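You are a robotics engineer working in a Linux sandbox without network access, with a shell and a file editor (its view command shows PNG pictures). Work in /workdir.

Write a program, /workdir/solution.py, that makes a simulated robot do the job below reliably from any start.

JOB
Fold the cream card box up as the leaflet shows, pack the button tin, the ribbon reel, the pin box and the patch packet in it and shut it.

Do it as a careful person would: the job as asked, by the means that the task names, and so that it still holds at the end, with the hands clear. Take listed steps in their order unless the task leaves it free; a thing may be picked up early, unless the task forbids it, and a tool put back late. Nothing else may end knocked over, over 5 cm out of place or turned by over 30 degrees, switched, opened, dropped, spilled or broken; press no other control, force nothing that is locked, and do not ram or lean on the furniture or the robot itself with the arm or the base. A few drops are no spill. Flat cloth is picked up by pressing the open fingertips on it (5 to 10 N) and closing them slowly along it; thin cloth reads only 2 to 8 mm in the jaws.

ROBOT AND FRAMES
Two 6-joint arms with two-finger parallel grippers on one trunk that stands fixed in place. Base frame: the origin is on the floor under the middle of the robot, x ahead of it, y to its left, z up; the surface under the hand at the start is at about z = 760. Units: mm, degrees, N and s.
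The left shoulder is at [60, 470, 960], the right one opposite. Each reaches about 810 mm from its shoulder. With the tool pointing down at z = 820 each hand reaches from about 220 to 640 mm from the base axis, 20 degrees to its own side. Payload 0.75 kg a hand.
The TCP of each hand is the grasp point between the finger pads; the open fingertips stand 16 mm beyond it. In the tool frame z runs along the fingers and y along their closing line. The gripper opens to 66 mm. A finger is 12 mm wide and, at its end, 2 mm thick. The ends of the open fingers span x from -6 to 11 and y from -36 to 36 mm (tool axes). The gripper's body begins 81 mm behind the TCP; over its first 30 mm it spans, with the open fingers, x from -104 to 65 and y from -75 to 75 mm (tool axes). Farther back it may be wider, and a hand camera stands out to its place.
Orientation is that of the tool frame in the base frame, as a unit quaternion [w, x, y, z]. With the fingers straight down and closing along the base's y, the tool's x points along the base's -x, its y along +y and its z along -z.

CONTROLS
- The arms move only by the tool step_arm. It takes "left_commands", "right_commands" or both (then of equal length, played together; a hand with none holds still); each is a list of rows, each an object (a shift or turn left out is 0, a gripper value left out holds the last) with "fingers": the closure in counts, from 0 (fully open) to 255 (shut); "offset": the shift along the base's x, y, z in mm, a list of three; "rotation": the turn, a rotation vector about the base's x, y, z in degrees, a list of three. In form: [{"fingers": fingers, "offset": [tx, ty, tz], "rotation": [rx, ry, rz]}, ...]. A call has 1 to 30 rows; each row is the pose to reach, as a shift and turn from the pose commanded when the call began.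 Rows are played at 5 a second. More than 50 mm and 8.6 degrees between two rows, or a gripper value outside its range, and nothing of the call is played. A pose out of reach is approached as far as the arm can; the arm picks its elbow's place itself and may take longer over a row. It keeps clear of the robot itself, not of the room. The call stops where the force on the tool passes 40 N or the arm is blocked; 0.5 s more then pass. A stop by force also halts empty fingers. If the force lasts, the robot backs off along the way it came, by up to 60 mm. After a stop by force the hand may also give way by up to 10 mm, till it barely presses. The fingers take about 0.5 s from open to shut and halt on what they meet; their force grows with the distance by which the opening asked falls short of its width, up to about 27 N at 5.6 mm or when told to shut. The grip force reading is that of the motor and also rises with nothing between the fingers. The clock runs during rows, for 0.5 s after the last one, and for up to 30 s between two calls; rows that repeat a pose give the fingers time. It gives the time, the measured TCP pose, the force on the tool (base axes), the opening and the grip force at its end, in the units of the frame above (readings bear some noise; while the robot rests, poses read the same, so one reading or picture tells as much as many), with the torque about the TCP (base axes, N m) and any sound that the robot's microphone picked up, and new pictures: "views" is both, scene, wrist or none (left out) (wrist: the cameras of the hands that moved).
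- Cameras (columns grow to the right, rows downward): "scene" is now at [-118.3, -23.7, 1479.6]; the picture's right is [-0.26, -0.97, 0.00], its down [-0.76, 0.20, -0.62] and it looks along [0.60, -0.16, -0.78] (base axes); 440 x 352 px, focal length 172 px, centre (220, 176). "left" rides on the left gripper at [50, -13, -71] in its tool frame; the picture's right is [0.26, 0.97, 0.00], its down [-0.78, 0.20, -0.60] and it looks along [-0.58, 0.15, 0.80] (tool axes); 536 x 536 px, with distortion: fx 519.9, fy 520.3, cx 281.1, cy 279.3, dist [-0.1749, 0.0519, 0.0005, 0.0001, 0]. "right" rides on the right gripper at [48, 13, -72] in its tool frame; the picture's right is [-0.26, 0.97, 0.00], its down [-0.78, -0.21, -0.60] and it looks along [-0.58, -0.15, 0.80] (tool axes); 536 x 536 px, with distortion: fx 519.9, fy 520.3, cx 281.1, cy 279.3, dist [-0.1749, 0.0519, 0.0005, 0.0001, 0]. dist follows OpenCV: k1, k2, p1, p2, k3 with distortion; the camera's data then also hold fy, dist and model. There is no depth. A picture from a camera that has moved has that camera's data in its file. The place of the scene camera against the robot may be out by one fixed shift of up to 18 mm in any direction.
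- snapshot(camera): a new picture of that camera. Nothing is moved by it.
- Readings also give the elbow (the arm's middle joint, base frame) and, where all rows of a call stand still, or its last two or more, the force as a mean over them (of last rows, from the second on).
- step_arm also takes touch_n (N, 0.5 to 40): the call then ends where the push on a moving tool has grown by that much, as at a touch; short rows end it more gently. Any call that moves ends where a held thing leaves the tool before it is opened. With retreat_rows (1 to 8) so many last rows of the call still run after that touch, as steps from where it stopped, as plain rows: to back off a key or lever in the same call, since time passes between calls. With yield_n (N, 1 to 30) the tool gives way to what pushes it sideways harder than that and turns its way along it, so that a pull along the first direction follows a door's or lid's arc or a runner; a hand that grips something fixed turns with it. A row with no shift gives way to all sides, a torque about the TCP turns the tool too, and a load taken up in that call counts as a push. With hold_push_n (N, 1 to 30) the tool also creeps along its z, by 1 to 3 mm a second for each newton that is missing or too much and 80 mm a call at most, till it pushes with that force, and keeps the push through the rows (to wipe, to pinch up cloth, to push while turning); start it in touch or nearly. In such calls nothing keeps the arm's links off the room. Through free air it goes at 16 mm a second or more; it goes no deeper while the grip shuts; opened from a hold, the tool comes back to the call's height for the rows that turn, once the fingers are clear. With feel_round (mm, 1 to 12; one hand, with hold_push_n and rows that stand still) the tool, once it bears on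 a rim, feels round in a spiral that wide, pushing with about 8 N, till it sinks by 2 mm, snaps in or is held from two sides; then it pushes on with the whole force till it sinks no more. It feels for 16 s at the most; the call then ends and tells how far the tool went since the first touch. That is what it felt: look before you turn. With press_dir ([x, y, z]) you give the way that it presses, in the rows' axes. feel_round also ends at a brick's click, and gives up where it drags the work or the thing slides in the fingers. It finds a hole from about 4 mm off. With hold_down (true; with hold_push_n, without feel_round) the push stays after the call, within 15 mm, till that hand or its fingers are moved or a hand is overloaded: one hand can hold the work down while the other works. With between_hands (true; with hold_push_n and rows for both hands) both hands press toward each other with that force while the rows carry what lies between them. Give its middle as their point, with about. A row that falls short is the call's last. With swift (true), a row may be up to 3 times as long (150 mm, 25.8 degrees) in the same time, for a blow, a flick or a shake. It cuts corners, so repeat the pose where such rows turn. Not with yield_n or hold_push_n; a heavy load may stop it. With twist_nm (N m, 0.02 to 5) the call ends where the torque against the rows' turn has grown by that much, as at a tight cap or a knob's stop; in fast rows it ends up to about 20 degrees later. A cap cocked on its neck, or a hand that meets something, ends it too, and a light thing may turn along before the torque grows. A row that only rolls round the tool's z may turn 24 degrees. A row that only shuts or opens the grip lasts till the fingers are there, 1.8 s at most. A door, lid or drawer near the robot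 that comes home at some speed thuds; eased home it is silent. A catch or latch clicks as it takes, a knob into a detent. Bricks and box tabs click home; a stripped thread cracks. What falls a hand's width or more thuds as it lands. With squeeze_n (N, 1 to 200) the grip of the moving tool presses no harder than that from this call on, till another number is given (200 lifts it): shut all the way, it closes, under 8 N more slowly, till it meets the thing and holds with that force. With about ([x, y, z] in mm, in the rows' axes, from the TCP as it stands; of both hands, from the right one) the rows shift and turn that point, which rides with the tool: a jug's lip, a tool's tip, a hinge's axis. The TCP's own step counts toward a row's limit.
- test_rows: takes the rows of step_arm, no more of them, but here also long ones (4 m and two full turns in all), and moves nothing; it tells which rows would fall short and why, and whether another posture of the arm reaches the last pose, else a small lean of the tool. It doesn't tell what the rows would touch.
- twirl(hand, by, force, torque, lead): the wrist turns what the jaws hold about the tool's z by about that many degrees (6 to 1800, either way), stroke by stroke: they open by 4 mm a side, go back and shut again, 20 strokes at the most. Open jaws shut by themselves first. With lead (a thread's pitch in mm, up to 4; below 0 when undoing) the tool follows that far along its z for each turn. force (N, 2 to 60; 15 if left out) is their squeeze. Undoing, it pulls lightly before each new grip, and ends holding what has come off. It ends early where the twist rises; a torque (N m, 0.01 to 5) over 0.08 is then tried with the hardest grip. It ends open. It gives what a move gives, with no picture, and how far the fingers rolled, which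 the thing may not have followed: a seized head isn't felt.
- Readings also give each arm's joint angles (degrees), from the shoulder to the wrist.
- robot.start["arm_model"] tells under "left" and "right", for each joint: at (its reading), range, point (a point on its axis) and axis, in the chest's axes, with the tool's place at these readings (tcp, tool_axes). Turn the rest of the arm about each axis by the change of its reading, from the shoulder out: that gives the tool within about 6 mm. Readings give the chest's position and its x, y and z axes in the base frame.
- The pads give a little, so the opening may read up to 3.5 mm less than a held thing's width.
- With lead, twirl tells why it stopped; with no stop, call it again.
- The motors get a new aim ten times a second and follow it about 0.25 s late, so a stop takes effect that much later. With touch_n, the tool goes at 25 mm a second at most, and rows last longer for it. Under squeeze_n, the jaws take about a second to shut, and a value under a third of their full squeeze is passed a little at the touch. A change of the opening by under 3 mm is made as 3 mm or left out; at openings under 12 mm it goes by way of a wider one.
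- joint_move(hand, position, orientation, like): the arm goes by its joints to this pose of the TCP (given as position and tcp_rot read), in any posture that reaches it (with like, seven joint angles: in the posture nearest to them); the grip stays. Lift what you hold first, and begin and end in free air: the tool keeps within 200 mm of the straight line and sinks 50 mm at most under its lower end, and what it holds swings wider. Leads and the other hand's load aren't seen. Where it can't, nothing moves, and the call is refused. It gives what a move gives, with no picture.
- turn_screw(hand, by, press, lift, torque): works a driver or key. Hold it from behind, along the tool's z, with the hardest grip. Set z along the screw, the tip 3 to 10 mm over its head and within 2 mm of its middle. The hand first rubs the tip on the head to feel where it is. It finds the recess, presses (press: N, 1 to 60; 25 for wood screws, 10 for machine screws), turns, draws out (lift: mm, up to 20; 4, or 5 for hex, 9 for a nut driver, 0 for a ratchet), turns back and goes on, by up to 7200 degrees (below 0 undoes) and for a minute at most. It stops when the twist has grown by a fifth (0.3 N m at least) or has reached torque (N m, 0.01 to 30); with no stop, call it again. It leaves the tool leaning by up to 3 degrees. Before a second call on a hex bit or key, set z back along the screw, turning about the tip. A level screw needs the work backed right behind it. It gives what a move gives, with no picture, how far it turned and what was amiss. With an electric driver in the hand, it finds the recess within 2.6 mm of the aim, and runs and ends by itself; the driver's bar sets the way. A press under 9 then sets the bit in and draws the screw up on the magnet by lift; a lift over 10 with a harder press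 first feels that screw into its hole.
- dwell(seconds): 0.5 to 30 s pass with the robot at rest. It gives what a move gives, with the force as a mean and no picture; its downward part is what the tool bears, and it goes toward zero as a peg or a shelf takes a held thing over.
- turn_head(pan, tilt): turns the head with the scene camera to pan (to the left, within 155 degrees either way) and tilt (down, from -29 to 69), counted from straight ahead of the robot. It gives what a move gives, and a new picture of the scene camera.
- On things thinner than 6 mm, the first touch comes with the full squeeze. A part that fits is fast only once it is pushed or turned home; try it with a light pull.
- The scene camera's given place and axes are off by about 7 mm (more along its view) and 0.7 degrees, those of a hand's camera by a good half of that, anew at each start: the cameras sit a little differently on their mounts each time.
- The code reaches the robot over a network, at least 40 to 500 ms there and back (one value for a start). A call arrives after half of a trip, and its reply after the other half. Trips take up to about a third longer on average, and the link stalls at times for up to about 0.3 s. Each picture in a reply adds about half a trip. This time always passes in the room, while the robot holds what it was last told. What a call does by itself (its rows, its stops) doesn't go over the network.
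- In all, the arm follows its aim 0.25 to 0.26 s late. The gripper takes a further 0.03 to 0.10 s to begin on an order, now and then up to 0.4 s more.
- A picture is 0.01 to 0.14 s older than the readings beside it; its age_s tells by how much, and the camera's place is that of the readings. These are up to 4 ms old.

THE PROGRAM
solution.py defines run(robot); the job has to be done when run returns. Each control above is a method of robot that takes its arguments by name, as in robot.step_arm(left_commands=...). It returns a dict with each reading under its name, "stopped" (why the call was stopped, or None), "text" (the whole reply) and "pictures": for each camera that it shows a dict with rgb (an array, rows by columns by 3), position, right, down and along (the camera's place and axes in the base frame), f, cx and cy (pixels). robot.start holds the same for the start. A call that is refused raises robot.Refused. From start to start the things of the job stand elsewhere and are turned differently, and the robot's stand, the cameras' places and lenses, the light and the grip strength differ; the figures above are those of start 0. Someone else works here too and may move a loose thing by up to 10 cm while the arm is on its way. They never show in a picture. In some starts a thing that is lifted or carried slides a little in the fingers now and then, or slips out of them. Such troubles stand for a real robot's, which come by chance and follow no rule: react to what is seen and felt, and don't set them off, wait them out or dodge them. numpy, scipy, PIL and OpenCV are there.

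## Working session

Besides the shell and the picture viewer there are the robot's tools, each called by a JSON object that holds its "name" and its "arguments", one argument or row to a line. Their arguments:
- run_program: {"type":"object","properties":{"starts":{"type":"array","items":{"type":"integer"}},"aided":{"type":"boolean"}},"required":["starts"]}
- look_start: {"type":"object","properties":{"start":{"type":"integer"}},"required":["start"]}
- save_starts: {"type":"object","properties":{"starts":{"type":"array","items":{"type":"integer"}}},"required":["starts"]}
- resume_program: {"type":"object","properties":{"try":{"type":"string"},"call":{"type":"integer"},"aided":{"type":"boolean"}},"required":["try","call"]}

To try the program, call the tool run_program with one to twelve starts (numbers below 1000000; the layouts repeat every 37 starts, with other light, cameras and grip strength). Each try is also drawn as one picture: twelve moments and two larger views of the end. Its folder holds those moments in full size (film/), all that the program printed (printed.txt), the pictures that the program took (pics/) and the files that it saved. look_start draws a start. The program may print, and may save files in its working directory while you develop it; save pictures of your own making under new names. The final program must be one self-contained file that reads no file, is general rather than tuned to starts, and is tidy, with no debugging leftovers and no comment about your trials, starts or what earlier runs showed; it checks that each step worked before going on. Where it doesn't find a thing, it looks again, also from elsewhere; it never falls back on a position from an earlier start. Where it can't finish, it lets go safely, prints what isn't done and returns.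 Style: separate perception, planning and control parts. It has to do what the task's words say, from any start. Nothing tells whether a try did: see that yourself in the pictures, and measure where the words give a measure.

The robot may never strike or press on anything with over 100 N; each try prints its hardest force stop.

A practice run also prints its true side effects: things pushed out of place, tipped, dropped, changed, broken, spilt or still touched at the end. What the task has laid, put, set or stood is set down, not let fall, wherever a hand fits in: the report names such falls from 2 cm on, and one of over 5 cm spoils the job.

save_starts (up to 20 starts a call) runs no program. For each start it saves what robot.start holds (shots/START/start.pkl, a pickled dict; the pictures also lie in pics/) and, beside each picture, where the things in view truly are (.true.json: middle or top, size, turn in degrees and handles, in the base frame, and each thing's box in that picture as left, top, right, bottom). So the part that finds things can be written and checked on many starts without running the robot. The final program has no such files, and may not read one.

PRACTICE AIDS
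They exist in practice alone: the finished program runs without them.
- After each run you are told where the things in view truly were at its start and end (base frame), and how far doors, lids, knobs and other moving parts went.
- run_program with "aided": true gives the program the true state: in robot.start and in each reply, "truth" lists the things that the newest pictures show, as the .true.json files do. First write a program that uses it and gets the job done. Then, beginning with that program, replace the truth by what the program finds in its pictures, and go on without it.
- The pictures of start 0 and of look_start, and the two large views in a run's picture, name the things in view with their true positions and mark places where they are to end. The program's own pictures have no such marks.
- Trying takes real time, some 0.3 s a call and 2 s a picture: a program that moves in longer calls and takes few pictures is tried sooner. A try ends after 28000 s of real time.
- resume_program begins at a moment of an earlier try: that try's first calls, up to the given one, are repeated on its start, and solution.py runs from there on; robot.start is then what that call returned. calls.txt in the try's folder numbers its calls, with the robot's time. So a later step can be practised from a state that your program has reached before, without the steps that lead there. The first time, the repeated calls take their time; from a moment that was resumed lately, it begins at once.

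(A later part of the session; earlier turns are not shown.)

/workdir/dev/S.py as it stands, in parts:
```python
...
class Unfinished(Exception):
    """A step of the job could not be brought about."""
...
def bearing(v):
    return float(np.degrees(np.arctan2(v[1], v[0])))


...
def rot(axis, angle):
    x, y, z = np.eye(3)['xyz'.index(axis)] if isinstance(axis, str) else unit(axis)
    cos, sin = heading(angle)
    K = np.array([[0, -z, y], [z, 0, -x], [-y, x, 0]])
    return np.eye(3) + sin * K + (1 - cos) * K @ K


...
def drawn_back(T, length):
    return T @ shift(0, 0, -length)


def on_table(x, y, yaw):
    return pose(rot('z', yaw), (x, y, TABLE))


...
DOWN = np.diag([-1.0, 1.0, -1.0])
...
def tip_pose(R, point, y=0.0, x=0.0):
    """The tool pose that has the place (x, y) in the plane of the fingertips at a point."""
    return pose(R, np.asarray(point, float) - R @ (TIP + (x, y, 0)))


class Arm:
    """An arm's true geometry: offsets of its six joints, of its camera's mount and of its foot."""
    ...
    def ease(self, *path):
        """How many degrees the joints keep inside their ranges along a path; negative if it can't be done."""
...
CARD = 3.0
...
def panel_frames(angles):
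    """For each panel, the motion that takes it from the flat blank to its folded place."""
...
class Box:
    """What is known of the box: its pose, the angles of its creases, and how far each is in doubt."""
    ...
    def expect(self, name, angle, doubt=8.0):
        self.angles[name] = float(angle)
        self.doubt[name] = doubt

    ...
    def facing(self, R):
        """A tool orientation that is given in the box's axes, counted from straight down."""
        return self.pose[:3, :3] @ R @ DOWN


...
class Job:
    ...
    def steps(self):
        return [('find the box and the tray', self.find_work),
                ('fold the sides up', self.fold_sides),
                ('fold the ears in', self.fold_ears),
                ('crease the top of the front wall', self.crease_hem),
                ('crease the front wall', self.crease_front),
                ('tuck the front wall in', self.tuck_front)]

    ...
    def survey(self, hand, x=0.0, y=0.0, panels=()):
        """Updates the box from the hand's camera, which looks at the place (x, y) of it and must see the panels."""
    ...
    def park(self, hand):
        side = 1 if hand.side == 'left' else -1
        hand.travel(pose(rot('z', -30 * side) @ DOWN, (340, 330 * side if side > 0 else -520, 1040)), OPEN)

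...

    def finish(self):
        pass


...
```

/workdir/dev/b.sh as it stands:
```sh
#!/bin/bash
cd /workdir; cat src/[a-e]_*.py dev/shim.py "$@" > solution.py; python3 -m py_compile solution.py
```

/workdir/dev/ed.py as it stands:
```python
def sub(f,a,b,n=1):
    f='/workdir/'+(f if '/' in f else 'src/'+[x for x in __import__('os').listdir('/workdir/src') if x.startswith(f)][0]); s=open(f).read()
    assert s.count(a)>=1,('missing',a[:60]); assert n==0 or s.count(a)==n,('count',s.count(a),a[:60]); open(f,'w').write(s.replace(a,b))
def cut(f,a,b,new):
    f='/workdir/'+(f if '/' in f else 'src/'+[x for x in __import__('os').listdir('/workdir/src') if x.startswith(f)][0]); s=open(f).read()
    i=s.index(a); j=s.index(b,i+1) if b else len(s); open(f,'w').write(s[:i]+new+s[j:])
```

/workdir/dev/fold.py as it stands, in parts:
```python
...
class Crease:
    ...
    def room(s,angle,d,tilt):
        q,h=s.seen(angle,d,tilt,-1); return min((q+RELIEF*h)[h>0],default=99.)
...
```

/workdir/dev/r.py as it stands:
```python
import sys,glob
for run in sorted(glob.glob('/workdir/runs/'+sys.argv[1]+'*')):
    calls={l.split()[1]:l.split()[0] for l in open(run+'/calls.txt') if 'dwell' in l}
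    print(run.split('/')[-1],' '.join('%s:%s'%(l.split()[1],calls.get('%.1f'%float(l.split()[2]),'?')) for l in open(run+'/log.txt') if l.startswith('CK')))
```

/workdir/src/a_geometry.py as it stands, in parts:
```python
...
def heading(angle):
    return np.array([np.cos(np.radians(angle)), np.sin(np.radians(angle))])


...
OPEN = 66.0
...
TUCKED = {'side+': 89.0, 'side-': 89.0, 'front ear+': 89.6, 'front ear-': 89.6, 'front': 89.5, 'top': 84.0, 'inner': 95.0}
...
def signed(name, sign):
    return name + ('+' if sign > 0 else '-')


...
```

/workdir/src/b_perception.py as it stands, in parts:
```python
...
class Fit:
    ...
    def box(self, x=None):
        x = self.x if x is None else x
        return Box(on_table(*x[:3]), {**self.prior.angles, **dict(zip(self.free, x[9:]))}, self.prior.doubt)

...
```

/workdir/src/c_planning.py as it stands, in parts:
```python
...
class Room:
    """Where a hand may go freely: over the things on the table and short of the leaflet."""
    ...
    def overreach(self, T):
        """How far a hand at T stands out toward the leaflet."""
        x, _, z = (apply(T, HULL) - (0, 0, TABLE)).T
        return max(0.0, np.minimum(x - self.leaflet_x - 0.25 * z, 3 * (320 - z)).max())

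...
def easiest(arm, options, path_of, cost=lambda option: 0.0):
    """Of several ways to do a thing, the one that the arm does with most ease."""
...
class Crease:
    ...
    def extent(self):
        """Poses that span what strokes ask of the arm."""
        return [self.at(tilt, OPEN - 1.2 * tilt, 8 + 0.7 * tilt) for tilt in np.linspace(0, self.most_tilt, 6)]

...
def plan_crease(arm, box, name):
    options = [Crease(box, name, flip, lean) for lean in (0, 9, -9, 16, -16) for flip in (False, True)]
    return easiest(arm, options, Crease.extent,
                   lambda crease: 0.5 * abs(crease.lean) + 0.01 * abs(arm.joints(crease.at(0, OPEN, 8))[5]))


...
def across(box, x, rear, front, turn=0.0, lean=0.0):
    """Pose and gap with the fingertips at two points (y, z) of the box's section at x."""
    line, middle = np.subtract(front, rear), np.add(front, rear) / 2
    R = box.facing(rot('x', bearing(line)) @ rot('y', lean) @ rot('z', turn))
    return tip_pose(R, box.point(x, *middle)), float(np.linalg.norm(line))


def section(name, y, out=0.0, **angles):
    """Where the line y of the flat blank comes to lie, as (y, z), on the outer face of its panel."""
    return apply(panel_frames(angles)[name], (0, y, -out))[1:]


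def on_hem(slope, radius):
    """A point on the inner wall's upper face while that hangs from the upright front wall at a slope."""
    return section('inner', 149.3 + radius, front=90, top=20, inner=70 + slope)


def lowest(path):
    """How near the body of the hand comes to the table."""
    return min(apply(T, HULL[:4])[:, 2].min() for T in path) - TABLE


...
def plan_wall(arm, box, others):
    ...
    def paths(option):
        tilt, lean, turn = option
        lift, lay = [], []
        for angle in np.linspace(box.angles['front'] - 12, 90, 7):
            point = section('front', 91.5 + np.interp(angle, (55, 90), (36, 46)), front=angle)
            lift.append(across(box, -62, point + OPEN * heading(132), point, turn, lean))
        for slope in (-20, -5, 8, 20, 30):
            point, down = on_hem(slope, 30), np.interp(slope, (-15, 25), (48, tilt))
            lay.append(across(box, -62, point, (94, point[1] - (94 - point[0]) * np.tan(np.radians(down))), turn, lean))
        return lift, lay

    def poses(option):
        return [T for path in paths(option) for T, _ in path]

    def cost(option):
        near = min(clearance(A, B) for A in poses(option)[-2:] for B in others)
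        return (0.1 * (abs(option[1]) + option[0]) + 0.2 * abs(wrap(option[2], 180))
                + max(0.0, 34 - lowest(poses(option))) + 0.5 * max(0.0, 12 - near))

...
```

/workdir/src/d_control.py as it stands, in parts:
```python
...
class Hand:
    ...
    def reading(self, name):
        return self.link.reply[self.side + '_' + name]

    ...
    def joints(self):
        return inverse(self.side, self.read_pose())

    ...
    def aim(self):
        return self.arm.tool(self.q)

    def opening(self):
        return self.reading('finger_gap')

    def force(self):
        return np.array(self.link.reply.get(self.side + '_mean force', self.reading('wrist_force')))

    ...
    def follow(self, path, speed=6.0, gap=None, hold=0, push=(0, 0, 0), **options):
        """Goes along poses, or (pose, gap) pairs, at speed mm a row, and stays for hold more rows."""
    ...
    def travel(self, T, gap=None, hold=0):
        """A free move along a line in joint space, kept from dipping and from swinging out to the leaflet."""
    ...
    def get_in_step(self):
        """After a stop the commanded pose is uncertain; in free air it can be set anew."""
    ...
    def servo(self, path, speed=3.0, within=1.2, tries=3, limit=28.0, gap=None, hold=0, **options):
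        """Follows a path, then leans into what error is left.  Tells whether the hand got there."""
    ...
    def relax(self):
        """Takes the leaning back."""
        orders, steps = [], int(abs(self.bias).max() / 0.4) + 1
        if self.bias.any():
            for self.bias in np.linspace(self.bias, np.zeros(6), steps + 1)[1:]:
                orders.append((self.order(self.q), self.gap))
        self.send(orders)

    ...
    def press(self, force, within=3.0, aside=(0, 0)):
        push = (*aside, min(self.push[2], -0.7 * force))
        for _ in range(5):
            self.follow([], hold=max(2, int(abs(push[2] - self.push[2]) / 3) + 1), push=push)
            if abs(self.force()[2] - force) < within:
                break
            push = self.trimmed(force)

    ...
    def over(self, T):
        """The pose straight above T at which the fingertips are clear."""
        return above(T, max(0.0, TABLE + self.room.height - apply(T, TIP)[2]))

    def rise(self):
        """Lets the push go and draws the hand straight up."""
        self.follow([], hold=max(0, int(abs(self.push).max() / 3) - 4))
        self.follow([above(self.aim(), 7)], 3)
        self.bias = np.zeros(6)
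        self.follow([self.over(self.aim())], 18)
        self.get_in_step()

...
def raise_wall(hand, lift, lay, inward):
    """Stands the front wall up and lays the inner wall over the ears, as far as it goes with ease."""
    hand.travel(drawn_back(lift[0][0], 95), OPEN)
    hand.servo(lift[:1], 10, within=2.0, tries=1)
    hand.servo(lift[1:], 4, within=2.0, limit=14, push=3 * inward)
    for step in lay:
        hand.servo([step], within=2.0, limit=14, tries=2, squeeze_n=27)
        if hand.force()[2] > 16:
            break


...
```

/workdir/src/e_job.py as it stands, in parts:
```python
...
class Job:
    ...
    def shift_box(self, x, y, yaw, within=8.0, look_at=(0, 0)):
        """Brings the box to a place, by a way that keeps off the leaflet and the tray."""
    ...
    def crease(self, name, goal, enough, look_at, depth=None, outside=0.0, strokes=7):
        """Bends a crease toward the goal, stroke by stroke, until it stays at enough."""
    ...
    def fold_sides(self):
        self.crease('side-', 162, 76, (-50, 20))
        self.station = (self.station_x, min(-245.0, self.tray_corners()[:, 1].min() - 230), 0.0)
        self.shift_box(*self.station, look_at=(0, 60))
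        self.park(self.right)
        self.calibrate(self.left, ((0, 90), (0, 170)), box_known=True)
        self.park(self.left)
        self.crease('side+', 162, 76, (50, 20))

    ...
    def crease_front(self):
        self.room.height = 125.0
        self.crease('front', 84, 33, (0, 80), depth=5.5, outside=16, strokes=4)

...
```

```bash
cd /workdir && cat dev/lid.py; ls dev
```

```text
def fresh(robot,old):
    h=Hand(robot,old.name); h.cal=old.cal; h.calibrated=True; h.gap=h.opening(); return h
def grip_side(B,sx,y,z,lean=0.,turn=90):
    """Jaws across a side wall; the hand leans toward the front by lean."""
    return tip_pose(B[:3,:3]@rot('x',-lean)@rot('z',turn)@DOWN,apply(B,[sx*96.8,y,z]))
def shift_box(hand,B,goal,sx=1,y=0,turn=90):
    T=grip_side(B,sx,y,34,0,turn); hover(hand,T,30,60); hand.follow([T],8); hand.follow([],gap=0,hold=5,squeeze_n=25)
    G=goal@inv(B)@T; up=pose(None,[0,0,3]); hand.follow([up@T,up@G],8); hand.servo([G],2); hand.relax()
    hand.follow([],gap=30,hold=3); hand.follow([pose(None,[0,0,80])@G],15)
def flap_grip(B,b1,b2,f,turn=0,depth=13):
    F=B@frames(dict(back=b1,lid=b2,flap=f))['flap']
    return tip_pose(F[:3,:3]@rot('x',90)@rot('z',turn)@DOWN,apply(F,[0,-358.6+depth,1.5]))
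def lid_push(B,b1,b2,direction,s=150,x=0,out=0.):
    F=B@frames(dict(back=b1,lid=b2))['lid']
    return tip_pose(B[:3,:3]@rot('x',90-direction)@DOWN,apply(F,[x,-142.7-s,-out]))
def lid_span(B,b1,b2,s0=14,gap=66,lift=0.,out=0.):
    """Both fingertips on the lid's outer face, one by its crease."""
    F=B@frames(dict(back=b1,lid=b2))['lid']
    return tip_pose(F[:3,:3]@rot('x',180+lift)@rot('z',180)@DOWN,apply(F,[0,-142.7-s0,-out]),-gap/2)
def duet(a,path_a,b,path_b,push_a=(0,0,0),push_b=(0,0,0),**opt):
    """One row for each pair of poses."""
    rows={}; last={}
    for h,path,push in ((a,path_a,push_a),(b,path_b,push_b)):
        h.push=np.array(push,float); Ts=[h.order(h.joints(T),h.push) for T in path]; last[h]=Ts[-1]
        rows[h.name+'_commands']=[dict(offset=[float(v) for v in T[:3,3]-h.cmd[:3,3]],rotation=[float(v) for v in rotvec(T[:3,:3]@h.cmd[:3,:3].T)],fingers=counts(h.gap)) for T in Ts]
    r=a.robot.step_arm(**rows,**opt)
    for h in (a,b): h.reply=r; h.cmd=last[h]
    trace(a)
    if r['stopped']: log('STOP duet',r['stopped'][:80])
def wing_point(B,b1,b2,sx,angle,s,w,out=0.):
    n='wing+' if sx>0 else 'wing-'
    return apply(B@frames({'back':b1,'lid':b2,n:angle})[n],[sx*(91.5+w),-142.7-s,1.5-out])
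def wing_grip(B,b1,b2,pitch,angle=94): return tip_pose(B[:3,:3]@rot('x',pitch-90)@rot('z',-90)@DOWN,wing_point(B,b1,b2,-1,angle,132,17))
def wing_push(B,b1,b2,angle,lean=29,out=0.): return tip_pose(B[:3,:3]@rot("y",lean)@DOWN,wing_point(B,b1,b2,1,angle,115,40,5+out))
def across(B,x,rear,front,turn=0,lean=0.):
    """Pose and gap with the fingertips at two points (y, z) of the box's cross section."""
    d=np.subtract(front,rear); mid=np.add(front,rear)/2
    return tip_pose(B[:3,:3]@rot('x',np.degrees(np.arctan2(d[1],d[0])))@rot('y',lean)@rot('z',turn)@DOWN,apply(B,[x,*mid])),float(np.linalg.norm(d))
def section(name,y,out=0.,**ang): return apply(frames(ang)[name],[0,y,-out])[1:]
def back_hold(B,b1,e,out=0.):
    a=dict(back=b1,lid=180-e-b1); rear=section('back',-130,out,**a); 
    return across(B,20,rear,section('lid',-142.7-50,out,**a))
def flap_push(B,e,f,turn,lean,out=0.,tilt=48,gap=30):
    P=section('flap',-316-25,out,back=89,lid=91-e,flap=f)
    return across(B,-35,P+gap*heading(180-tilt),P,turn,lean)
def corner_span(B,sx,inner,outer,z,flip):
    """Fingertips at two points (outward, forward) from a back ear's crease."""
    P,Q=[np.array([sx*(96.5+u),v-88.4,z]) for u,v in (inner,outer)]; d=Q-P
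    return tip_pose(B[:3,:3]@rot('z',np.degrees(np.arctan2(d[1],d[0]))+(90 if flip else -90))@DOWN,apply(B,(P+Q)/2)),min(66.,float(np.linalg.norm(d)))
def set_ear(hand,B,sx):
    way=[((-27,-30),(27,8)),((-33,-8),(24,20)),((-32,10),(14,27)),((-25,23),(4,31)),((-16,30),(1.5,33)),((-10,32),(1.5,33))]
    path=lambda flip,z=28:[corner_span(B,sx,*w,z,flip) for w in way]
    flip=min((False,True),key=lambda f:max(abs(hand.joints(T)[5]) for T,_ in path(f))); P=path(flip)
    hand.travel(path(flip,110)[0][0],66); hand.follow(P[:1],10); note(hand,'down')
    hand.follow(P[1:4],5,squeeze_n=25); note(hand,'swept',('right',)); hand.follow(P[4:],3,hold=3); note(hand,'pinched',('right',))
    hand.follow(P[3::-1][:3],6); hand.follow([path(flip,110)[1]],12); note(hand,'up',('right',))
def behind(B,b1,b2,out=0.,x=0):
    lam=b1+b2; phi=np.interp(lam,[25,120,180],[40,50,80])
    return lid_push(B,b1,b2,phi,153,x,out+2+20*np.tan(np.radians(max(0,phi+23-lam))))
006_start19.pkl
006_start21.pkl
S.py
an1.py
an2.py
b.sh
cache_395_300_1001.pkl
cal1.py
cal2.py
calL19.pkl
ck
control.py
core.py
devtools.py
e1.py
e10.py
e11.py
e12.py
e13.py
e14.py
e15.py
e16.py
e17.py
e18.py
e19.py
e2.py
e20.py
e21.py
e22.py
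e23.py
e24.py
e25.py
e26.py
e27.py
e3.py
e4.py
e5.py
e6.py
e7.py
e8.py
e9.py
ed.py
ev.py
fing.py
fold.py
fold_old.py
hinges.py
lay.py
lib.py
lid.py
m.py
mo.py
p1.py
r.py
reach.py
rect0.py
rect1.py
resume.txt
sc.py
sc2.py
shim.py
t1.py
t2.py
t3.py
t4.py
t5.py
t6.py
t7.py
t8.py
t9.py
vision.py
vt.py
x1.py
```

```bash
cd /workdir/dev && cat > p1.py <<'EOF'
from ed import *
cut('c',"        lift, lay = [], []\n","        return lift, lay\n",'''        start = box.angles['front'] - 18
        points = [section('front', 91.5 + np.interp(angle, (55, 90), (36, 46)), front=angle)
                  for angle in np.linspace(start, 90, 8)]
        points = [(y, max(z, 11.0)) for y, z in points]
        lift = [across(box, -62, point + OPEN * heading(132), point, turn, lean)
                for point in np.array([(points[0][0] + 28, points[0][1])] + points)]
        lay = []
        for slope, radius in ((-20, 30), (-5, 30), (8, 30), (20, 30), (30, 29), (42, 25), (52, 24)):
            point, down = on_hem(slope, radius), np.interp(slope, (-15, 25), (48, tilt))
            lay.append(across(box, -62, point, (94, point[1] - (94 - point[0]) * np.tan(np.radians(down))), turn, lean))
''')
sub('c',"for A in poses(option)[-2:]","for A in poses(option)[-4::3]")
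sub('d',"""        hand.servo([step], within=2.0, limit=14, tries=2, squeeze_n=27)
        if hand.force()[2] > 16:""","""        hand.servo([step], within=2.0, limit=14, tries=2, squeeze_n=16)
        if hand.force()[2] > 16 or hand.reading('grasp_force') > 8:""")
sub('e',"self.crease('front', 84, 33,","self.crease('front', 84, 38,")
sub('e',"""            self.shift_box(*self.station, look_at=(0, 60))
            for sx in (1, -1):
                if self.box.angles[signed('side', sx)] < 80:""","""            if self.box.angles['front'] < 30:
                self.crease_front()
            self.shift_box(*self.station, look_at=(0, 60))
            for sx in (1, -1):
                if self.box.angles[signed('side', sx)] < 80:""")
EOF
python3 p1.py; cd ..; cat dev/x1.py; for n in 23 24 25 26 27; do echo "--- e$n"; cat dev/e$n.py; done
```

```text
def setup(job):
    OPT['keys']=['side-','side+','front ear-','front ear+','front','top','inner']
    f=globals()['raise_wall']; g=globals()['press_top']
    def rw(*a): checkpoint('anchored'); OPT['trace']=1; OPT['cams']=('scene',); f(*a)
    def pt(*a): raise Unfinished('x')
    globals()['raise_wall']=rw; globals()['press_top']=pt
    n=globals()['note']
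    globals()['note']=lambda h,t,keys=None,cams=(): n(h,t,keys,('scene',) if h.side=='left' else ('right',))
--- e23
def run(robot):
    st=restore(robot); R,L,OFF=st['R'],st['L'],st['OFF']
    crease(R,lambda B:Crease(B,'wing+',flip=True),['wing+'],163,OFF,start=79,tries=1)
    DBG['B']=B=OFF@where(robot,('right','scene')); log(flat_params(B))
    DBG['K']=['back','lid','flap','wing+','wing-','bear+','bear-']
    R.travel(pose(None,[0,0,80])@flap_grip(B,0,0,92),30)
    T=grip_side(B,-1,35,32,40,-90); log('left',L.joints(T))
    L.travel(T@pose(None,[0,0,-70]),30); L.sync(); L.servo([T],8); L.follow([],gap=0,hold=5,squeeze_n=27); L.press(17); note(L,'anchor')
    R.sync(); R.servo([flap_grip(B,0,0,92)],8); R.follow([],gap=0,hold=5,squeeze_n=27); note(R,'pinch')
    checkpoint(robot,'pinch',R=R,L=L,OFF=OFF,B=B)
    for part,hold in ((((8,0,88),(16,0,82),(26,0,76)),0),(((40,0,72),(55,0,70)),15),(((68,0,68),),20),(((78,0,60),),20),(((50,3,84),(33,3,101)),0)):
        R.follow([flap_grip(B,*a) for a in part],10,hold=hold); true_state(robot.snapshot(camera='right')); note(R,'%d/%d/%d'%part[-1],('scene',))
    R.follow([],gap=30,hold=3); R.follow([R.aim@pose(None,[0,0,-60])],10); note(R,'free',('right','scene'))
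    checkpoint(robot,'raised',R=R,L=L,OFF=OFF,B=B)
--- e24
def run(robot):
    st=restore(robot); R,L,OFF,B=st['R'],st['L'],st['OFF'],st['B']; DBG['B']=B=OFF@where(robot,('right','scene'))
    DBG['K']=['back','lid','flap','wing+','wing-','bear+','bear-']
    R.relax(); R.follow([],gap=30,hold=3); R.follow([pose(None,[0,0,80])@R.aim],15)
    for sx in (-1,1): set_ear(R,B,sx)
    DBG['B']=B=OFF@where(robot,('right','scene'))
    R.travel(pose(None,[0,0,80])@flap_grip(B,0,0,92),30); R.servo([flap_grip(B,0,0,92)],8); R.follow([],gap=0,hold=5,squeeze_n=27); note(R,'pinch')
    for part,hold in ((((8,0,88),(16,0,82),(26,0,76)),0),(((40,0,72),(55,0,70)),5),(((68,0,68),),5),(((80,0,58),),10),(((50,0,86),(35,0,101)),0)):
        R.follow([flap_grip(B,*a) for a in part],10,hold=hold); true_state(robot.snapshot(camera='right')); note(R,'%d/%d/%d'%part[-1],('scene',))
    R.follow([],gap=30,hold=3); R.follow([R.aim@pose(None,[0,0,-60])],10); note(R,'free',('right','scene'))
    checkpoint(robot,'raised',R=R,L=L,OFF=OFF,B=B)
--- e25
def run(robot):
    st=restore(robot); R,L,OFF,B=fresh(robot,st['R']),st['L'],st['OFF'],st['B']; DBG['B']=B=OFF@where(robot,('right','scene'))
    DBG['K']=['back','lid','flap','wing+','wing-']
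    L.relax(); L.follow([],gap=30,hold=3); L.follow([L.aim@pose(None,[0,0,-110])],12); DBG['B']=B=OFF@where(robot,('left','scene'))
    T=grip_side(B,-1,38,36,40,90); log('left',L.joints(T))
    L.travel(T@pose(None,[0,0,-100]),30); L.servo([T],8); L.follow([],gap=0,hold=5,squeeze_n=27); L.press(12); note(L,'anchor',('left',))
    T=behind(B,25,0,12)
    R.sync(); R.travel(pose(None,[0,-30,130])@T,0); R.follow([pose(None,[0,-30,20])@T,T],10)
    for part in (((35,0),(45,2),(55,4),(65,6),(75,8),(85,10),(90,14),(90,22)),((90,30),),((90,35),),((90,40),)):
        R.follow([behind(B,*a) for a in part],8); note(R,'%d/%d'%part[-1],('scene',))
    L.relax(); L.follow([],gap=30,hold=3); L.follow([L.aim@pose(None,[0,0,-110])],12); note(R,'Lout',('scene',))
    checkpoint(robot,'lout',R=R,L=L,OFF=OFF,B=B)
    B1=OFF@where(robot,('left','scene'))
    if np.linalg.norm(B1[:3,3]-B[:3,3])>20: return
    for part in (((90,48),(90,56)),((90,64),(90,70)),((89,76),),((89,82),),((89,88),),((90,93),)):
        R.follow([behind(B,*a) for a in part],6); note(R,'%d/%d'%part[-1],('scene',))
        if R.force()[2]>15: break
    R.press(12); note(R,'press',('scene',))
    R.follow([pose(None,[0,0,90])@R.aim],8); note(R,'up',('scene',)); robot.dwell(seconds=10); note(R,'end',('scene','right'))
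--- e26
def run(robot):
    st=restore(robot); R,L,OFF,B=fresh(robot,st['R']),st['L'],st['OFF'],st['B']; DBG['B']=B=OFF@where(robot,('right','scene'))
    R.follow([],gap=30,hold=3); R.follow([pose(None,[0,0,80])@R.aim],15); R.sync()
    for n in ('wing+','wing-'):
        R.travel(pose(None,[0,0,90])@Crease(B,n).at(0,66,47),66)
        crease(R,lambda B:Crease(B,n),[n],175,OFF,start=85,tries=1)
    DBG['K']=['back','lid','flap','wing+','wing-','side+','side-']; DBG['B']=B=OFF@where(robot,('right','scene')); R.synced=False; R.sync()
    for sx in (-1,1): set_ear(R,B,sx)
    DBG['B']=B=OFF@where(robot,('right','scene'))
    R.travel(pose(None,[0,0,80])@flap_grip(B,0,0,92),30); R.servo([flap_grip(B,0,0,92)],8); R.follow([],gap=0,hold=5,squeeze_n=27)
    R.follow([flap_grip(B,*a) for a in ((8,0,88),(16,0,82),(26,0,76),(40,0,72),(55,0,70),(68,0,68),(80,0,58))],10,hold=10)
    R.follow([flap_grip(B,*a) for a in ((50,0,86),(35,0,101))],10)
    R.follow([],gap=30,hold=3); R.follow([R.aim@pose(None,[0,0,-60])],10); note(R,'free',('right','scene'))
    L.relax(); L.follow([],gap=30,hold=3); L.follow([L.aim@pose(None,[0,0,-80])],12); DBG['B']=B=OFF@where(robot,('left','scene'))
    checkpoint(robot,'raised',R=R,L=L,OFF=OFF,B=B)
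    def top(z): return tip_pose(B[:3,:3]@rot('x',-50)@DOWN,apply(B,[-97,38,z]))
    log(L.joints(top(55))); L.follow([(top(100),0)],12); L.servo([top(60)],6); L.follow([top(54)],2); L.press(14); note(L,'anchor',('left',))
    T=behind(B,25,0,12)
    R.travel(pose(None,[0,-30,130])@T,0); R.follow([pose(None,[0,-30,20])@T,T],10)
    for part in (((35,0),(45,2),(55,4),(65,6),(75,8),(85,10),(90,14),(90,22),(90,32)),((90,40),),((90,48),),((90,55),)):
        R.follow([behind(B,*a) for a in part],8); note(R,'%d/%d'%part[-1],('scene',))
    L.relax(); L.follow([L.aim@pose(None,[0,0,-110])],12); note(R,'Lout',('left','scene'))
    checkpoint(robot,'lout',R=R,L=L,OFF=OFF,B=B)
    if ANG['lid']<45: return
    for part in (((90,64),(90,70)),((89,76),),((89,82),),((89,88),),((90,93),)):
        R.follow([behind(B,*a) for a in part],6); note(R,'%d/%d'%part[-1],('scene',))
        if R.force()[2]>15: break
    R.press(12); note(R,'press',('scene',))
    R.follow([pose(None,[0,0,90])@R.aim],8); note(R,'up',('scene',)); robot.dwell(seconds=10); note(R,'end',('scene','right'))
--- e27
def run(robot):
    st=restore(robot); R,L,OFF=st['R'],st['L'],st['OFF']; DBG['K']=['back','lid','flap','wing+','wing-']; B=st['B']
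    DBG['B']=B=OFF@where(robot,('left','right','scene'))
    R.follow([behind(B,90,b,x=30) for b in (55,62,68)],5); note(R,'68',('scene',))
    DBG['B']=B=OFF@where(robot,('left','right','scene')); e=180-ANG['back']-ANG['lid']
    P=lambda *a,**k: flap_push(B,*a,0,0,**k)
    L.travel(P(e,90)[0]@pose(None,[0,0,-70]),30); L.follow([P(e,90,out=5)],10); L.servo([P(e,108)],3,limit=15); note(L,'f',('scene',))
    for e2 in (18,14,10,8):
        L.servo([P(e2,108-(18-e2))],3,limit=15); note(L,'e%d'%e2,('scene',))
    R.follow([behind(B,90,b,x=30) for b in (75,82,86)],5); note(R,'86',('scene',))
    L.relax(); L.follow([L.aim@pose(None,[0,0,-90])],8)
    R.follow([behind(B,90,93,x=30)],3); R.press(12); note(R,'press',('left','scene',))
    R.follow([pose(None,[0,0,90])@R.aim],5); note(R,'up',('scene',)); robot.dwell(seconds=10); note(R,'end',('scene','right'))
```

```bash
cd /workdir/dev && cat > p1.py <<'EOF'
from ed import *
open('/workdir/src/c_planning.py','a').write('''

def plan_corner(arm, box, sx):
    """Poses and gaps in which the jaws, astride a back ear and its side, pinch the ear well in."""
    spans = (((-27, -30), (27, 8)), ((-33, -8), (24, 20)), ((-32, 10), (14, 27)),
             ((-25, 23), (4, 31)), ((-16, 30), (1.5, 33)), ((-10, 32), (1.5, 33)))

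    def path(turn):
        rows = []
        for span in spans:
            inner, outer = [np.array([sx * (96.5 + out), forward - 88.4, 28]) for out, forward in span]
            R = box.facing(rot('z', bearing(outer - inner) + turn))
            rows.append((tip_pose(R, box.point(*(inner + outer) / 2)), min(OPEN, np.linalg.norm(outer - inner))))
        return rows

    return easiest(arm, (path(90), path(-90)), lambda rows: [T for T, _ in rows],
                   lambda rows: 0.02 * abs(arm.joints(rows[2][0])[5]))


def plan_anchor(arm, box, height):
    """For the left hand: its fingertips, aslant from the front, at that height on the near side."""
    def path(option):
        tilt, turn = option
        T = tip_pose(box.facing(rot('x', -tilt) @ rot('z', turn)), box.point(-96.8, 38, height))
        return [drawn_back(T, 90), T]

    return path(easiest(arm, itertools.product((40, 46, 52), (90, -90)), path,
                        lambda option: 0.1 * option[0] + max(0.0, 25 - lowest(path(option)))))


def plan_raise(arm, box):
    """For the right hand, holding the flap: poses that stand the back wall and the lid up, and let them back."""
    def path(option):
        turn, end = option
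        poses = []
        for back in (box.angles['back'], 8, 16, 26, 40, 55, 68, 80, 55, 30):
            flap = np.interp(back, (0, 80), (box.angles['flap'], end))
            frame = box.pose @ panel_frames({'back': back, 'flap': flap})['flap']
            poses.append(frame @ tip_pose(rot('x', 90) @ rot('z', turn) @ DOWN, (0, -345, CARD / 2)))
        return poses

    return path(easiest(arm, itertools.product((0, 180), (58, 48, 38)), path, lambda option: -0.1 * option[1]))
''')
open('/workdir/src/d_control.py','a').write('''

def pinch_corner(hand, rows):
    hand.travel(hand.over(rows[0][0]), OPEN)
    hand.servo(rows[:1], 10, within=2.0, tries=1)
    hand.follow(rows[1:4], 5, squeeze_n=25)
    hand.follow(rows[4:], 3, hold=3)
    hand.follow(rows[3:0:-1], 6)
    hand.rise()


def grip_card(hand, T, approach=70):
    """Comes along the fingers to a wall or flap and shuts the jaws on it.  Tells whether they hold card."""
    hand.travel(drawn_back(T, approach), 36.0)
    hand.servo([T], 8, within=1.5, tries=2)
    hand.follow([], gap=0.0, hold=6, squeeze_n=27)
    return hand.reading('grasp_force') > 10 and hand.opening() < 8


def let_go(hand, length=70):
    """Takes the push back, opens the jaws and draws them off along the fingers."""
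    hand.follow([], hold=int(abs(hand.push).max() / 3))
    hand.relax()
    hand.follow([], gap=36.0 if hand.reading('grasp_force') > 5 and hand.opening() > 1 else None, hold=3)
    hand.follow([drawn_back(hand.aim(), length)], 10)
    hand.get_in_step()
''')
sub('e',"""                ('tuck the front wall in', self.tuck_front)]""","""                ('tuck the front wall in', self.tuck_front),
                ('crease the flap and the wings', self.crease_lid),
                ('pinch the back ears in', self.pinch_back_ears),
                ('raise the back wall and the lid', self.raise_lid)]""")
sub('e',"""    def finish(self):""","""    def crease_lid(self):
        self.room.height = 88.0
        self.crease('flap', 104, 45, (0, -270), strokes=4)
        self.crease('wing+', 176, 94, (40, -230))
        self.crease('wing-', 176, 94, (-40, -230))

    def pinch_back_ears(self):
        self.survey(self.right, 0, -80)
        for sx in (1, -1):
            name = signed('back ear', sx)
            for _ in range(2):
                if self.box.angles[name] < 86:
                    pinch_corner(self.right, plan_corner(self.right.arm, self.box, sx))
                    self.box.expect(name, 90, 7.0)
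                    self.survey(self.right, 30 * sx, -80, panels=[name])
            if self.box.angles[name] < 78:
                raise Unfinished('a back ear springs back')

    def raise_lid(self):
        for _ in range(3):
            self.shift_box(*self.station, within=12)
            self.survey(self.right, 0, -130)
            path = plan_raise(self.right.arm, self.box)
            if grip_card(self.left, plan_anchor(self.left.arm, self.box, 32)[-1], 90):
                self.left.press(17)
                if grip_card(self.right, path[0]):
                    self.right.follow(path[1:-2], 10, hold=8)
                    self.right.follow(path[-2:], 10)
                    self.box.expect('back', 25, 10.0)
                    self.box.expect('lid', 2, 4.0)
                    self.box.expect('flap', self.box.angles['flap'], 5.0)
                let_go(self.right)
            let_go(self.left, 90)
            self.park(self.left)
            self.room.height = 160.0
            self.survey(self.right, 0, -60, panels=['back'])
            if self.box.angles['back'] > 17:
                return
        raise Unfinished('the lid does not stay up')

    def finish(self):""")
EOF
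python3 p1.py; cd ..; cat src/[a-e]_*.py > dev/S.py; cat > dev/t9.py <<'EOF'
from S import *
np.set_printoptions(precision=0,suppress=True,linewidth=200)
R,L=Arm('right'),Arm('left')
for x,y in ((388,-238),(410,-238),(410,-255),(400,-222)):
    b=Box(on_table(x,y,0),{**TUCKED,'back ear+':80,'back ear-':80,'flap':55,'wing+':97,'wing-':97}); print(x,y)
    for n in ('flap','wing+','wing-'):
        try: c=plan_crease(R,b,n); print(' ',n,c.lean,round(R.ease(*c.extent())),round(Room().overreach(c.extent()[0])))
        except Unfinished as e: print(n,e)
    for f in (lambda:(R,[T for T,_ in plan_corner(R,b,1)]),lambda:(R,[T for T,_ in plan_corner(R,b,-1)]),lambda:(L,plan_anchor(L,b,32)),lambda:(L,plan_anchor(L,b,54)),lambda:(R,plan_raise(R,b))):
        try: a,p=f(); print('  ',round(a.ease(*p)),a.joints(p[0]),a.joints(p[-1]),a.joints(p[max(-3,-len(p))]),round(lowest(p)))
        except Unfinished as e: print(e)
EOF
cd dev; python3 t9.py
```

```text
388 -238
  flap 0 17 0
  wing+ -16 3 4
  wing- 0 5 0
   33 [  18.   31.   96.    0.   53. -107.] [ 23.  33.  93.   0.  54. -72.] [ 23.  32.  95.   0.  53. -83.] 126
   16 [ 30.   7. 138.   0.  35. -25.] [ 37.  11. 132.   0.  37. -48.] [ 36.  11. 132.   0.  37. -39.] 126
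   6 [-63.  41.  77. -46.  27.  62.] [-66.  60.  53. -37.  29.  51.] [-63.  41.  77. -46.  27.  62.] 55
   9 [ -63.   39.   77.  -44.   28. -120.] [ -66.   57.   55.  -37.   30. -130.] [ -63.   39.   77.  -44.   28. -120.] 45
   14 [-34.  30. 109.  31.  66. -54.] [-12.   2. 115.   4.  63. -14.] [ 41.  18.  88. -36. 107.  40.] 62
410 -238
  flap 0 19 0
  wing+ -16 3 26
  wing- 0 7 0
   30 [  17.   34.   90.    0.   55. -108.] [ 22.  36.  87.   0.  57. -73.] [ 22.  35.  89.   0.  56. -84.] 126
   18 [ 28.  10. 134.   0.  37. -27.] [ 35.  13. 128.   0.  39. -50.] [ 33.  13. 128.   0.  39. -41.] 126
   6 [-60.  42.  80. -68.  25.  86.] [-63.  60.  55. -54.  26.  69.] [-60.  42.  80. -68.  25.  86.] 43
   8 [-60.  40.  80. -63.  27.  80.] [-63.  58.  55. -51.  27.  65.] [-60.  40.  80. -63.  27.  80.] 65
   14 [-33.  33. 104.  32.  68. -51.] [-11.   6. 110.   4.  64. -13.] [ 39.  21.  83. -37. 107.  38.] 62
410 -255
  flap 0 19 0
  wing+ 16 4 26
  wing- 0 7 0
   31 [14. 34. 91.  0. 55. 69.] [ 19.  35.  89.   0.  56. 104.] [19. 34. 91.  0. 55. 94.] 126
   17 [ 25.   9. 135.   0.  36. -30.] [ 32.  12. 130.   0.  38. -53.] [ 31.  12. 130.   0.  38. -44.] 126
   1 [-60.  45.  75. -63.  26.  80.] [-64.  65.  46. -47.  28.  60.] [-60.  45.  75. -63.  26.  80.] 43
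   4 [ -60.   42.   76.  -60.   27. -103.] [ -64.   62.   49.  -47.   29. -120.] [ -60.   42.   76.  -60.   27. -103.] 30
   16 [-34.  34. 101.  30.  69. -52.] [-14.   7. 109.   4.  65. -16.] [ 37.  19.  86. -38. 105.  37.] 62
400 -222
  flap 0 18 0
  wing+ -16 4 16
  wing- 0 6 0
   30 [  19.   33.   92.    0.   55. -106.] [ 24.  36.  88.   0.  57. -71.] [ 24.  34.  90.   0.  56. -81.] 126
   18 [ 32.  10. 134.   0.  37. -23.] [ 38.  13. 128.   0.  39. -47.] [ 37.  14. 127.   0.  39. -38.] 126
   8 [-61.  40.  80. -49.  27.  67.] [-64.  57.  58. -42.  28.  57.] [-61.  40.  80. -49.  27.  67.] 55
   10 [-61.  37.  79. -45.  29.  63.] [-64.  55.  58. -39.  30.  54.] [-61.  37.  79. -45.  29.  63.] 77
   18 [-31.  31. 108.  33.  65. -52.] [-12.   5. 113.   8.  65. -15.] [ 38.  16.  84. -30. 103.  37.] 62
```

```bash
cd /workdir && dev/b.sh && python3 dev/r.py 074 | tail -12
```

```text
074_start3 find_work:26 fold_sides:220 fold_ears:313 crease_hem:422 crease_front:466
074_start30 find_work:25
074_start33 find_work:26 fold_sides:209 fold_ears:294 crease_hem:403 crease_front:445
074_start5 find_work:25 fold_sides:266 fold_ears:364 crease_hem:462 crease_front:503
074_start7 find_work:27 fold_sides:244 fold_ears:347 crease_hem:411 crease_front:480
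074_start9 find_work:27 fold_sides:202 fold_ears:289 crease_hem:374 crease_front:423 tuck_front:533
```

{"name": "resume_program", "arguments": {
  "try": "074_start9",
  "call": 533,
  "aided": true
}}

```text
start 9: the program ran to its end; ended at 1492 s after 261 calls; force stops 2, the hardest at 40 N; side effects: none; picture: runs/076_start9/film.png
truly, at the start (base frame, mm): cream card box middle [495.0, -400.0, 761.0], turned 180.0 degrees; button tin middle [394.0, -34.0, 774.0], turned 101.0 degrees; cream card box inside top [495.0, -402.0, 763.0], turned 180.0 degrees; ribbon reel middle [462.0, 67.0, 774.0], turned 101.0 degrees; pin box middle [378.0, 50.0, 773.0], turned 101.0 degrees; patch packet middle [479.0, -18.0, 774.0], turned 101.0 degrees; wooden tray middle [428.0, 16.0, 766.0], turned 101.0 degrees; cream card box right side middle [373.0, -400.0, 761.0], turned to 0.0 degrees (shut 90.0, open 0.0); cream card box inner wall middle [495.0, -226.0, 761.0], turned to 0.0 degrees (shut 90.0, open 0.0); cream card box right back ear middle [373.0, -517.0, 761.0], turned to 0.0 degrees (shut 90.0, open 0.0); cream card box right front ear middle [373.0, -283.0, 761.0], turned to -0.0 degrees (shut 90.0, open 0.0); cream card box wall top middle [495.0, -254.0, 761.0], turned to 0.0 degrees (shut 90.0, open 0.0); cream card box back wall middle [495.0, -518.0, 761.0], turned to -0.0 degrees (shut 90.0, open 0.0); blue shorts middle [419.0, 291.0, 791.0], its own corners (two of the hem, then the upper outer ends) [[370.0, 307.0, 761.0], [412.0, 191.0, 761.0], [453.0, 240.0, 761.0], [450.0, 285.0, 761.0]], the middle of its top edge [512.0, 321.0, 765.0], 26% lying open; cream card box front wall middle [495.0, -283.0, 761.0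], turned to -0.0 degrees (shut 90.0, open 0.0); cream card box right lid wing middle [383.0, -633.0, 761.0], turned to 0.0 degrees (shut 90.0, open 0.0)
truly, at the end (base frame, mm): cream card box middle [424.0, -242.0, 761.0], turned 180.0 degrees; button tin middle [394.0, -30.0, 774.0], turned 100.0 degrees; cream card box inside top [424.0, -243.0, 763.0], turned 180.0 degrees; ribbon reel middle [464.0, 69.0, 774.0], turned 100.0 degrees; pin box middle [379.0, 54.0, 773.0], turned 100.0 degrees; patch packet middle [478.0, -15.0, 774.0], turned 100.0 degrees; cream card box right lid wing middle [333.0, -451.0, 839.0], turned to 94.1 degrees (shut 90.0, open 0.0); cream card box right back ear middle [356.0, -331.0, 787.0], turned to 88.1 degrees (shut 90.0, open 0.0); cream card box lid middle [424.0, -458.0, 820.0], turned to 7.4 degrees (shut 90.0, open 0.0); cream card box right side middle [328.0, -242.0, 787.0], turned to 90.2 degrees (shut 90.0, open 0.0); cream card box back wall middle [424.0, -357.0, 770.0], turned to 20.5 degrees (shut 90.0, open 0.0); cream card box lid flap middle [424.0, -538.0, 881.0], turned to 51.8 degrees (shut 90.0, open 0.0); cream card box left back ear middle [493.0, -334.0, 787.0], turned to 80.9 degrees (shut 90.0, open 0.0); cream card box left lid wing middle [514.0, -451.0, 839.0], turned to 95.4 degrees (shut 90.0, open 0.0); cream card box wall top middle [424.0, -153.0, 813.0], turned to 87.5 degrees (shut 90.0, open 0.0); blue shorts middle [419.0, 291.0, 791.0], its own corners (two of the hem, then the upper outer ends) [[370.0, 307.0, 761.0], [412.0, 191.0, 761.0], [453.0, 240.0, 761.0], [450.0, 285.0, 761.0]], the middle of its top edge [512.0, 321.0, 765.0], 26% lying open
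truly, parts that move: cream card box right side turns from 90 (shut) to 0 (open) degrees: 0 at the start, 0 to 150.3 on the way, 90.2 at the end; cream card box inner wall turns from 90 (shut) to 0 (open) degrees: 0 at the start, 0 to 154.6 on the way, 91.7 at the end; cream card box right back ear turns from 90 (shut) to 0 (open) degrees: 0 at the start, -33.4 to 165.4 on the way, 88.1 at the end; cream card box right front ear turns from 90 (shut) to 0 (open) degrees: -0 at the start, -33.1 to 149 on the way, 89.6 at the end; cream card box wall top turns from 90 (shut) to 0 (open) degrees: 0 at the start, 0 to 89 on the way, 87.5 at the end; cream card box back wall turns from 90 (shut) to 0 (open) degrees: -0 at the start, -0.5 to 20.7 on the way, 20.5 at the end; cream card box front wall turns from 90 (shut) to 0 (open) degrees: -0 at the start, -0.8 to 90.8 on the way, 89.4 at the end; cream card box right lid wing turns from 90 (shut) to 0 (open) degrees: 0 at the start, 0 to 172 on the way, 94.1 at the end
```

```bash
cd /workdir && cat runs/076_start9/log.txt; ls runs/076_start9/film
```

```text
RESUME /workdir/runs/074_start9/ck_tuck_front.pkl
 t992 r v53 [405 -234 0] [-4 6 0] 0.98/113 fe+=90(-9 0.0) fe-=90(-5 0.0) top=88(-6 0.0) inner=92(+15 0.0)
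  bend 0->50 d16 lean 0
 t1028 r v54 [405 -229 -0] [-4 7 1] 0.86/241 fe+=90(-9 0.0) fe-=90(-5 0.0) top=88(-7 0.6) inner=92(+6 0.6) flap=21(+1 0.9)
  bend 22->87 d21 lean 0
 t1055 r v55 [405 -226 -0] [-4 8 1] 0.75/212 fe+=90(-9 0.0) fe-=90(-5 0.0) top=88(-7 0.0) inner=92(+6 0.0) flap=38(+1 1.0)
  bend 39->104 d27 lean 0
 t1081 r v56 [405 -225 -1] [-4 10 0] 0.85/242 fe+=90(-9 0.0) fe-=90(-5 0.0) top=88(-7 0.0) inner=92(+6 0.0) flap=53(-1 1.0)
 t1083 r v57 [402 -228 -1] [-7 7 0] 0.87/202 fe+=90(-9 0.0) fe-=90(-5 0.0) top=88(-7 0.0) inner=92(+6 0.0)
  bend 0->60 d15 lean -16
 t1117 r v58 [401 -228 -1] [-4 6 1] 0.71/350 fe+=90(-9 0.0) fe-=90(-5 0.0) front=89(+4 0.5) top=88(-7 0.5) inner=92(+5 0.5) w+=29(-1 0.8)
  STOP row 4 (right hand):  at 40 N (the readings are from after the stop); the commanded pose is now the measured one
  bend 28->88 d22 lean -16
 t1150 r v59 [397 -227 -2] [-5 7 0] 0.80/302 fe+=90(-9 0.0) fe-=90(-5 0.0) front=89(+4 0.0) top=88(-7 0.0) inner=92(+5 0.0) w+=54(-1 0.8)
 t1167 r v60 [414 -236 -0] [1 10 1] 0.84/259 fe+=90(-9 0.0) fe-=90(-5 0.0) front=89(+4 0.0) top=88(-7 0.0) inner=92(+5 0.0)
  bend 53->163 d32 lean -16
 t1198 r v61 [408 -238 -0] [-3 8 1] 0.82/300 fe+=90(-9 0.0) fe-=90(-5 0.0) front=89(+4 0.0) top=88(-7 0.0) inner=92(+5 0.0) w+=86(-1 0.9)
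  bend 85->176 d48 lean -16
 t1224 r v62 [404 -238 -1] [-3 9 1] 0.82/280 fe+=90(-9 0.0) fe-=90(-5 0.0) front=89(+4 0.0) top=88(-7 0.0) inner=92(+5 0.0) w+=96(-1 0.8)
 t1226 r v63 [401 -237 -1] [-6 10 1] 0.86/256 fe+=90(-9 0.0) fe-=90(-5 0.0) front=89(+4 0.0) top=88(-7 0.0) inner=92(+5 0.0)
  bend 0->40 d15 lean 0
 t1260 r v64 [409 -240 -1] [-3 6 0] 0.78/388 fe+=90(-9 0.0) fe-=90(-5 0.0) top=88(-7 0.6) inner=92(+5 0.6) w-=26(-0 1.0)
  bend 26->156 d21 lean 0
 t1293 r v65 [407 -240 -1] [-4 6 0] 0.69/400 fe+=90(-9 0.0) fe-=90(-5 0.0) top=88(-7 0.7) inner=92(+4 0.7) w-=78(-1 0.6)
  STOP row 2 (right hand):  at 40 N (the readings are from after the stop); the commanded pose is now the measured one
  bend 77->176 d48 lean 0
 t1321 r v66 [416 -236 1] [-6 10 1] 0.86/308 fe+=90(-9 0.0) fe-=90(-5 0.0) top=88(-7 0.0) inner=92(+4 0.0) w-=94(-0 0.9)
CK crease_lid 1323.4 top=88 fe+=90 inner=92 front=89 s+=89 fe-=90 be+=79 s-=89 be-=71 w-=94 flap=53 w+=96
 t1325 r v67 [420 -240 1] [-2 6 1] 0.63/444 fe+=90(-9 0.0) fe-=90(-5 0.0) top=88(-7 0.7)
 t1350 r v68 [413 -207 5] [-4 8 1] 0.71/291 fe+=90(-9 0.0) fe-=90(-5 0.0) be+=80(+0 0.7) top=88(-7 0.0)
 t1372 r v69 [405 -174 8] [-5 9 1] 0.70/289 fe+=90(-9 0.0) fe-=90(-5 0.0) be+=81(-0 0.7) top=88(-7 0.0)
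 t1402 r v71(x2) [409 -173 3] [-2 8 1] 0.79/377 fe+=90(-9 0.0) fe-=90(-5 0.0) be-=88(+0 0.7) top=88(-5 0.8) inner=92(+5 0.8)
CK pinch_back_ears 1404.4 top=88 fe+=90 inner=92 front=89 s+=89 fe-=90 be+=81 s-=89 be-=88 w-=94 flap=53 w+=95
 t1420 r v72 [411 -237 -0] [-4 8 1] 0.66/270 fe+=90(-9 0.0) fe-=90(-5 0.0) top=88(-7 0.7) inner=92(+5 0.7)
 t1427 r v73 [410 -238 -0] [-5 7 1] 0.61/338 fe+=90(-9 0.0) fe-=90(-5 0.0) top=88(-7 0.8) inner=92(+5 0.7)
 t1486 r v74 [421 -233 0] [-3 9 0] 0.77/274 fe+=90(-9 0.0) fe-=90(-5 0.0) top=88(-7 0.6) inner=92(+6 0.6) back=20(+3 0.9) lid=7(-5 0.9)
CK raise_lid 1492.3 top=88 fe+=90 inner=92 front=89 s+=89 fe-=90 be+=81 s-=90 be-=88 back=20 w-=94 lid=7 flap=52 w+=95
END 1492.3 top=88 fe+=90 inner=92 front=89 s+=89 fe-=90 be+=81 s-=90 be-=88 back=20 w-=94 lid=7 flap=52 w+=95
00_0s.png
01_51s.png
02_96s.png
03_155s.png
04_215s.png
05_354s.png
06_489s.png
07_715s.png
08_843s.png
09_1038s.png
10_1216s.png
11_1492s.png
```

View /workdir/runs/076_start9/film.png

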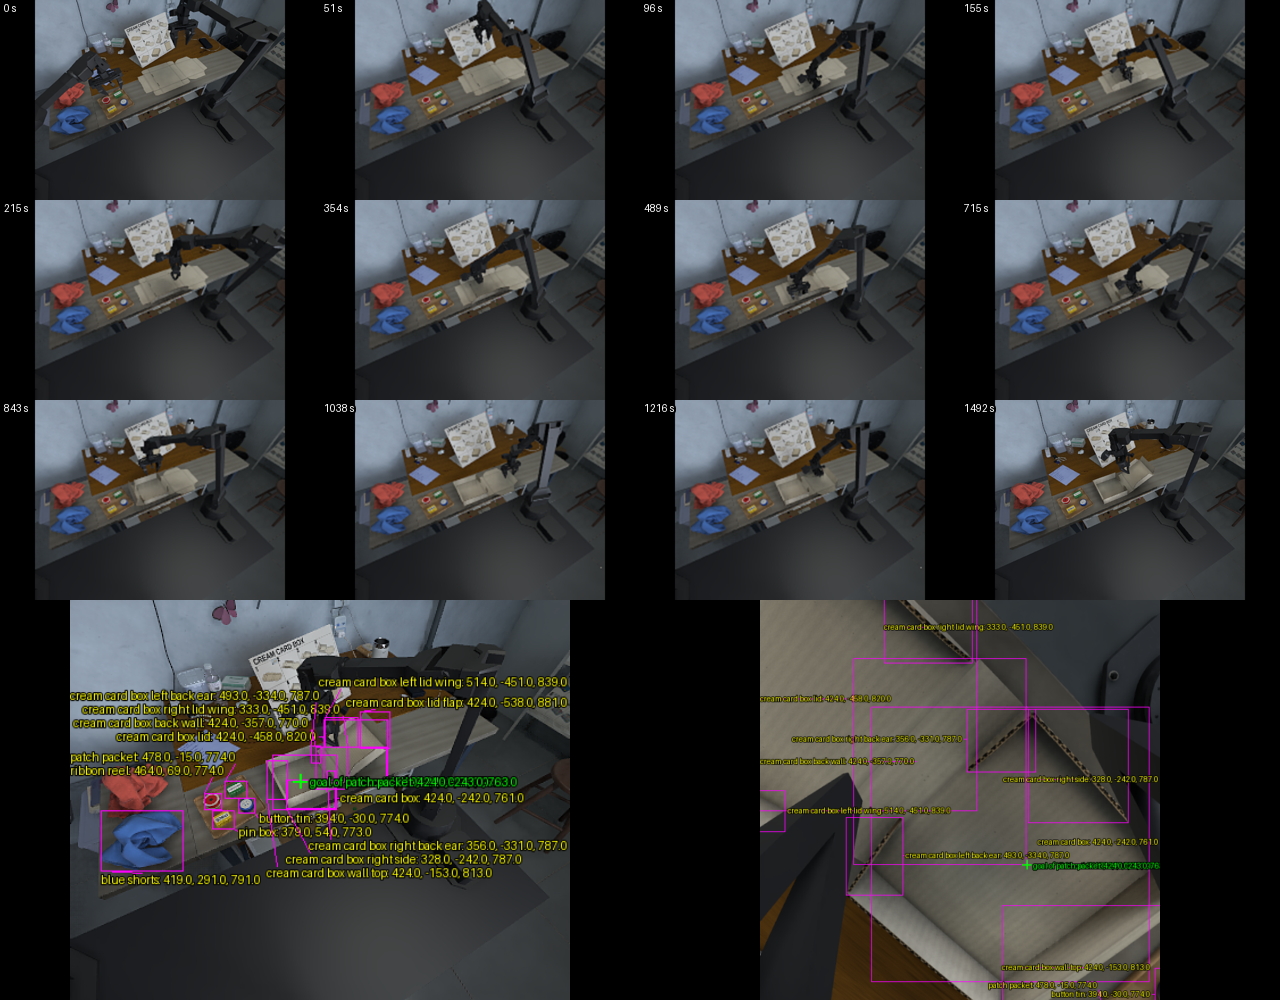

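```bash
cd /workdir && ls shots | tr '\n' ' '; ls shots/3/pics shots/3 2>/dev/null; python3 - <<'EOF'
import cv2,numpy as np,glob
fs=sorted(glob.glob('shots/*/pics/000_left.png'))
ims=[cv2.imread(f) for f in fs[:60:7][:6]]
ims=[(255*(i/255.)**.75).astype(np.uint8) for i in ims]
cv2.imwrite('v/a.png',np.vstack([np.hstack(ims[:3]),np.hstack(ims[3:6])]))
print(fs[:60:7])
EOF
```

```text
0 1 10 11 12 13 14 15 16 17 18 19 2 20 21 22 23 24 25 26 27 28 29 3 30 31 32 33 34 35 36 4 5 6 7 8 9 shots/3:
pics
start.pkl

shots/3/pics:
000_left.json
000_left.png
000_left.true.json
000_right.json
000_right.png
000_right.true.json
000_scene.json
000_scene.png
000_scene.true.json
['shots/0/pics/000_left.png', 'shots/15/pics/000_left.png', 'shots/21/pics/000_left.png', 'shots/28/pics/000_left.png', 'shots/34/pics/000_left.png', 'shots/8/pics/000_left.png']
```

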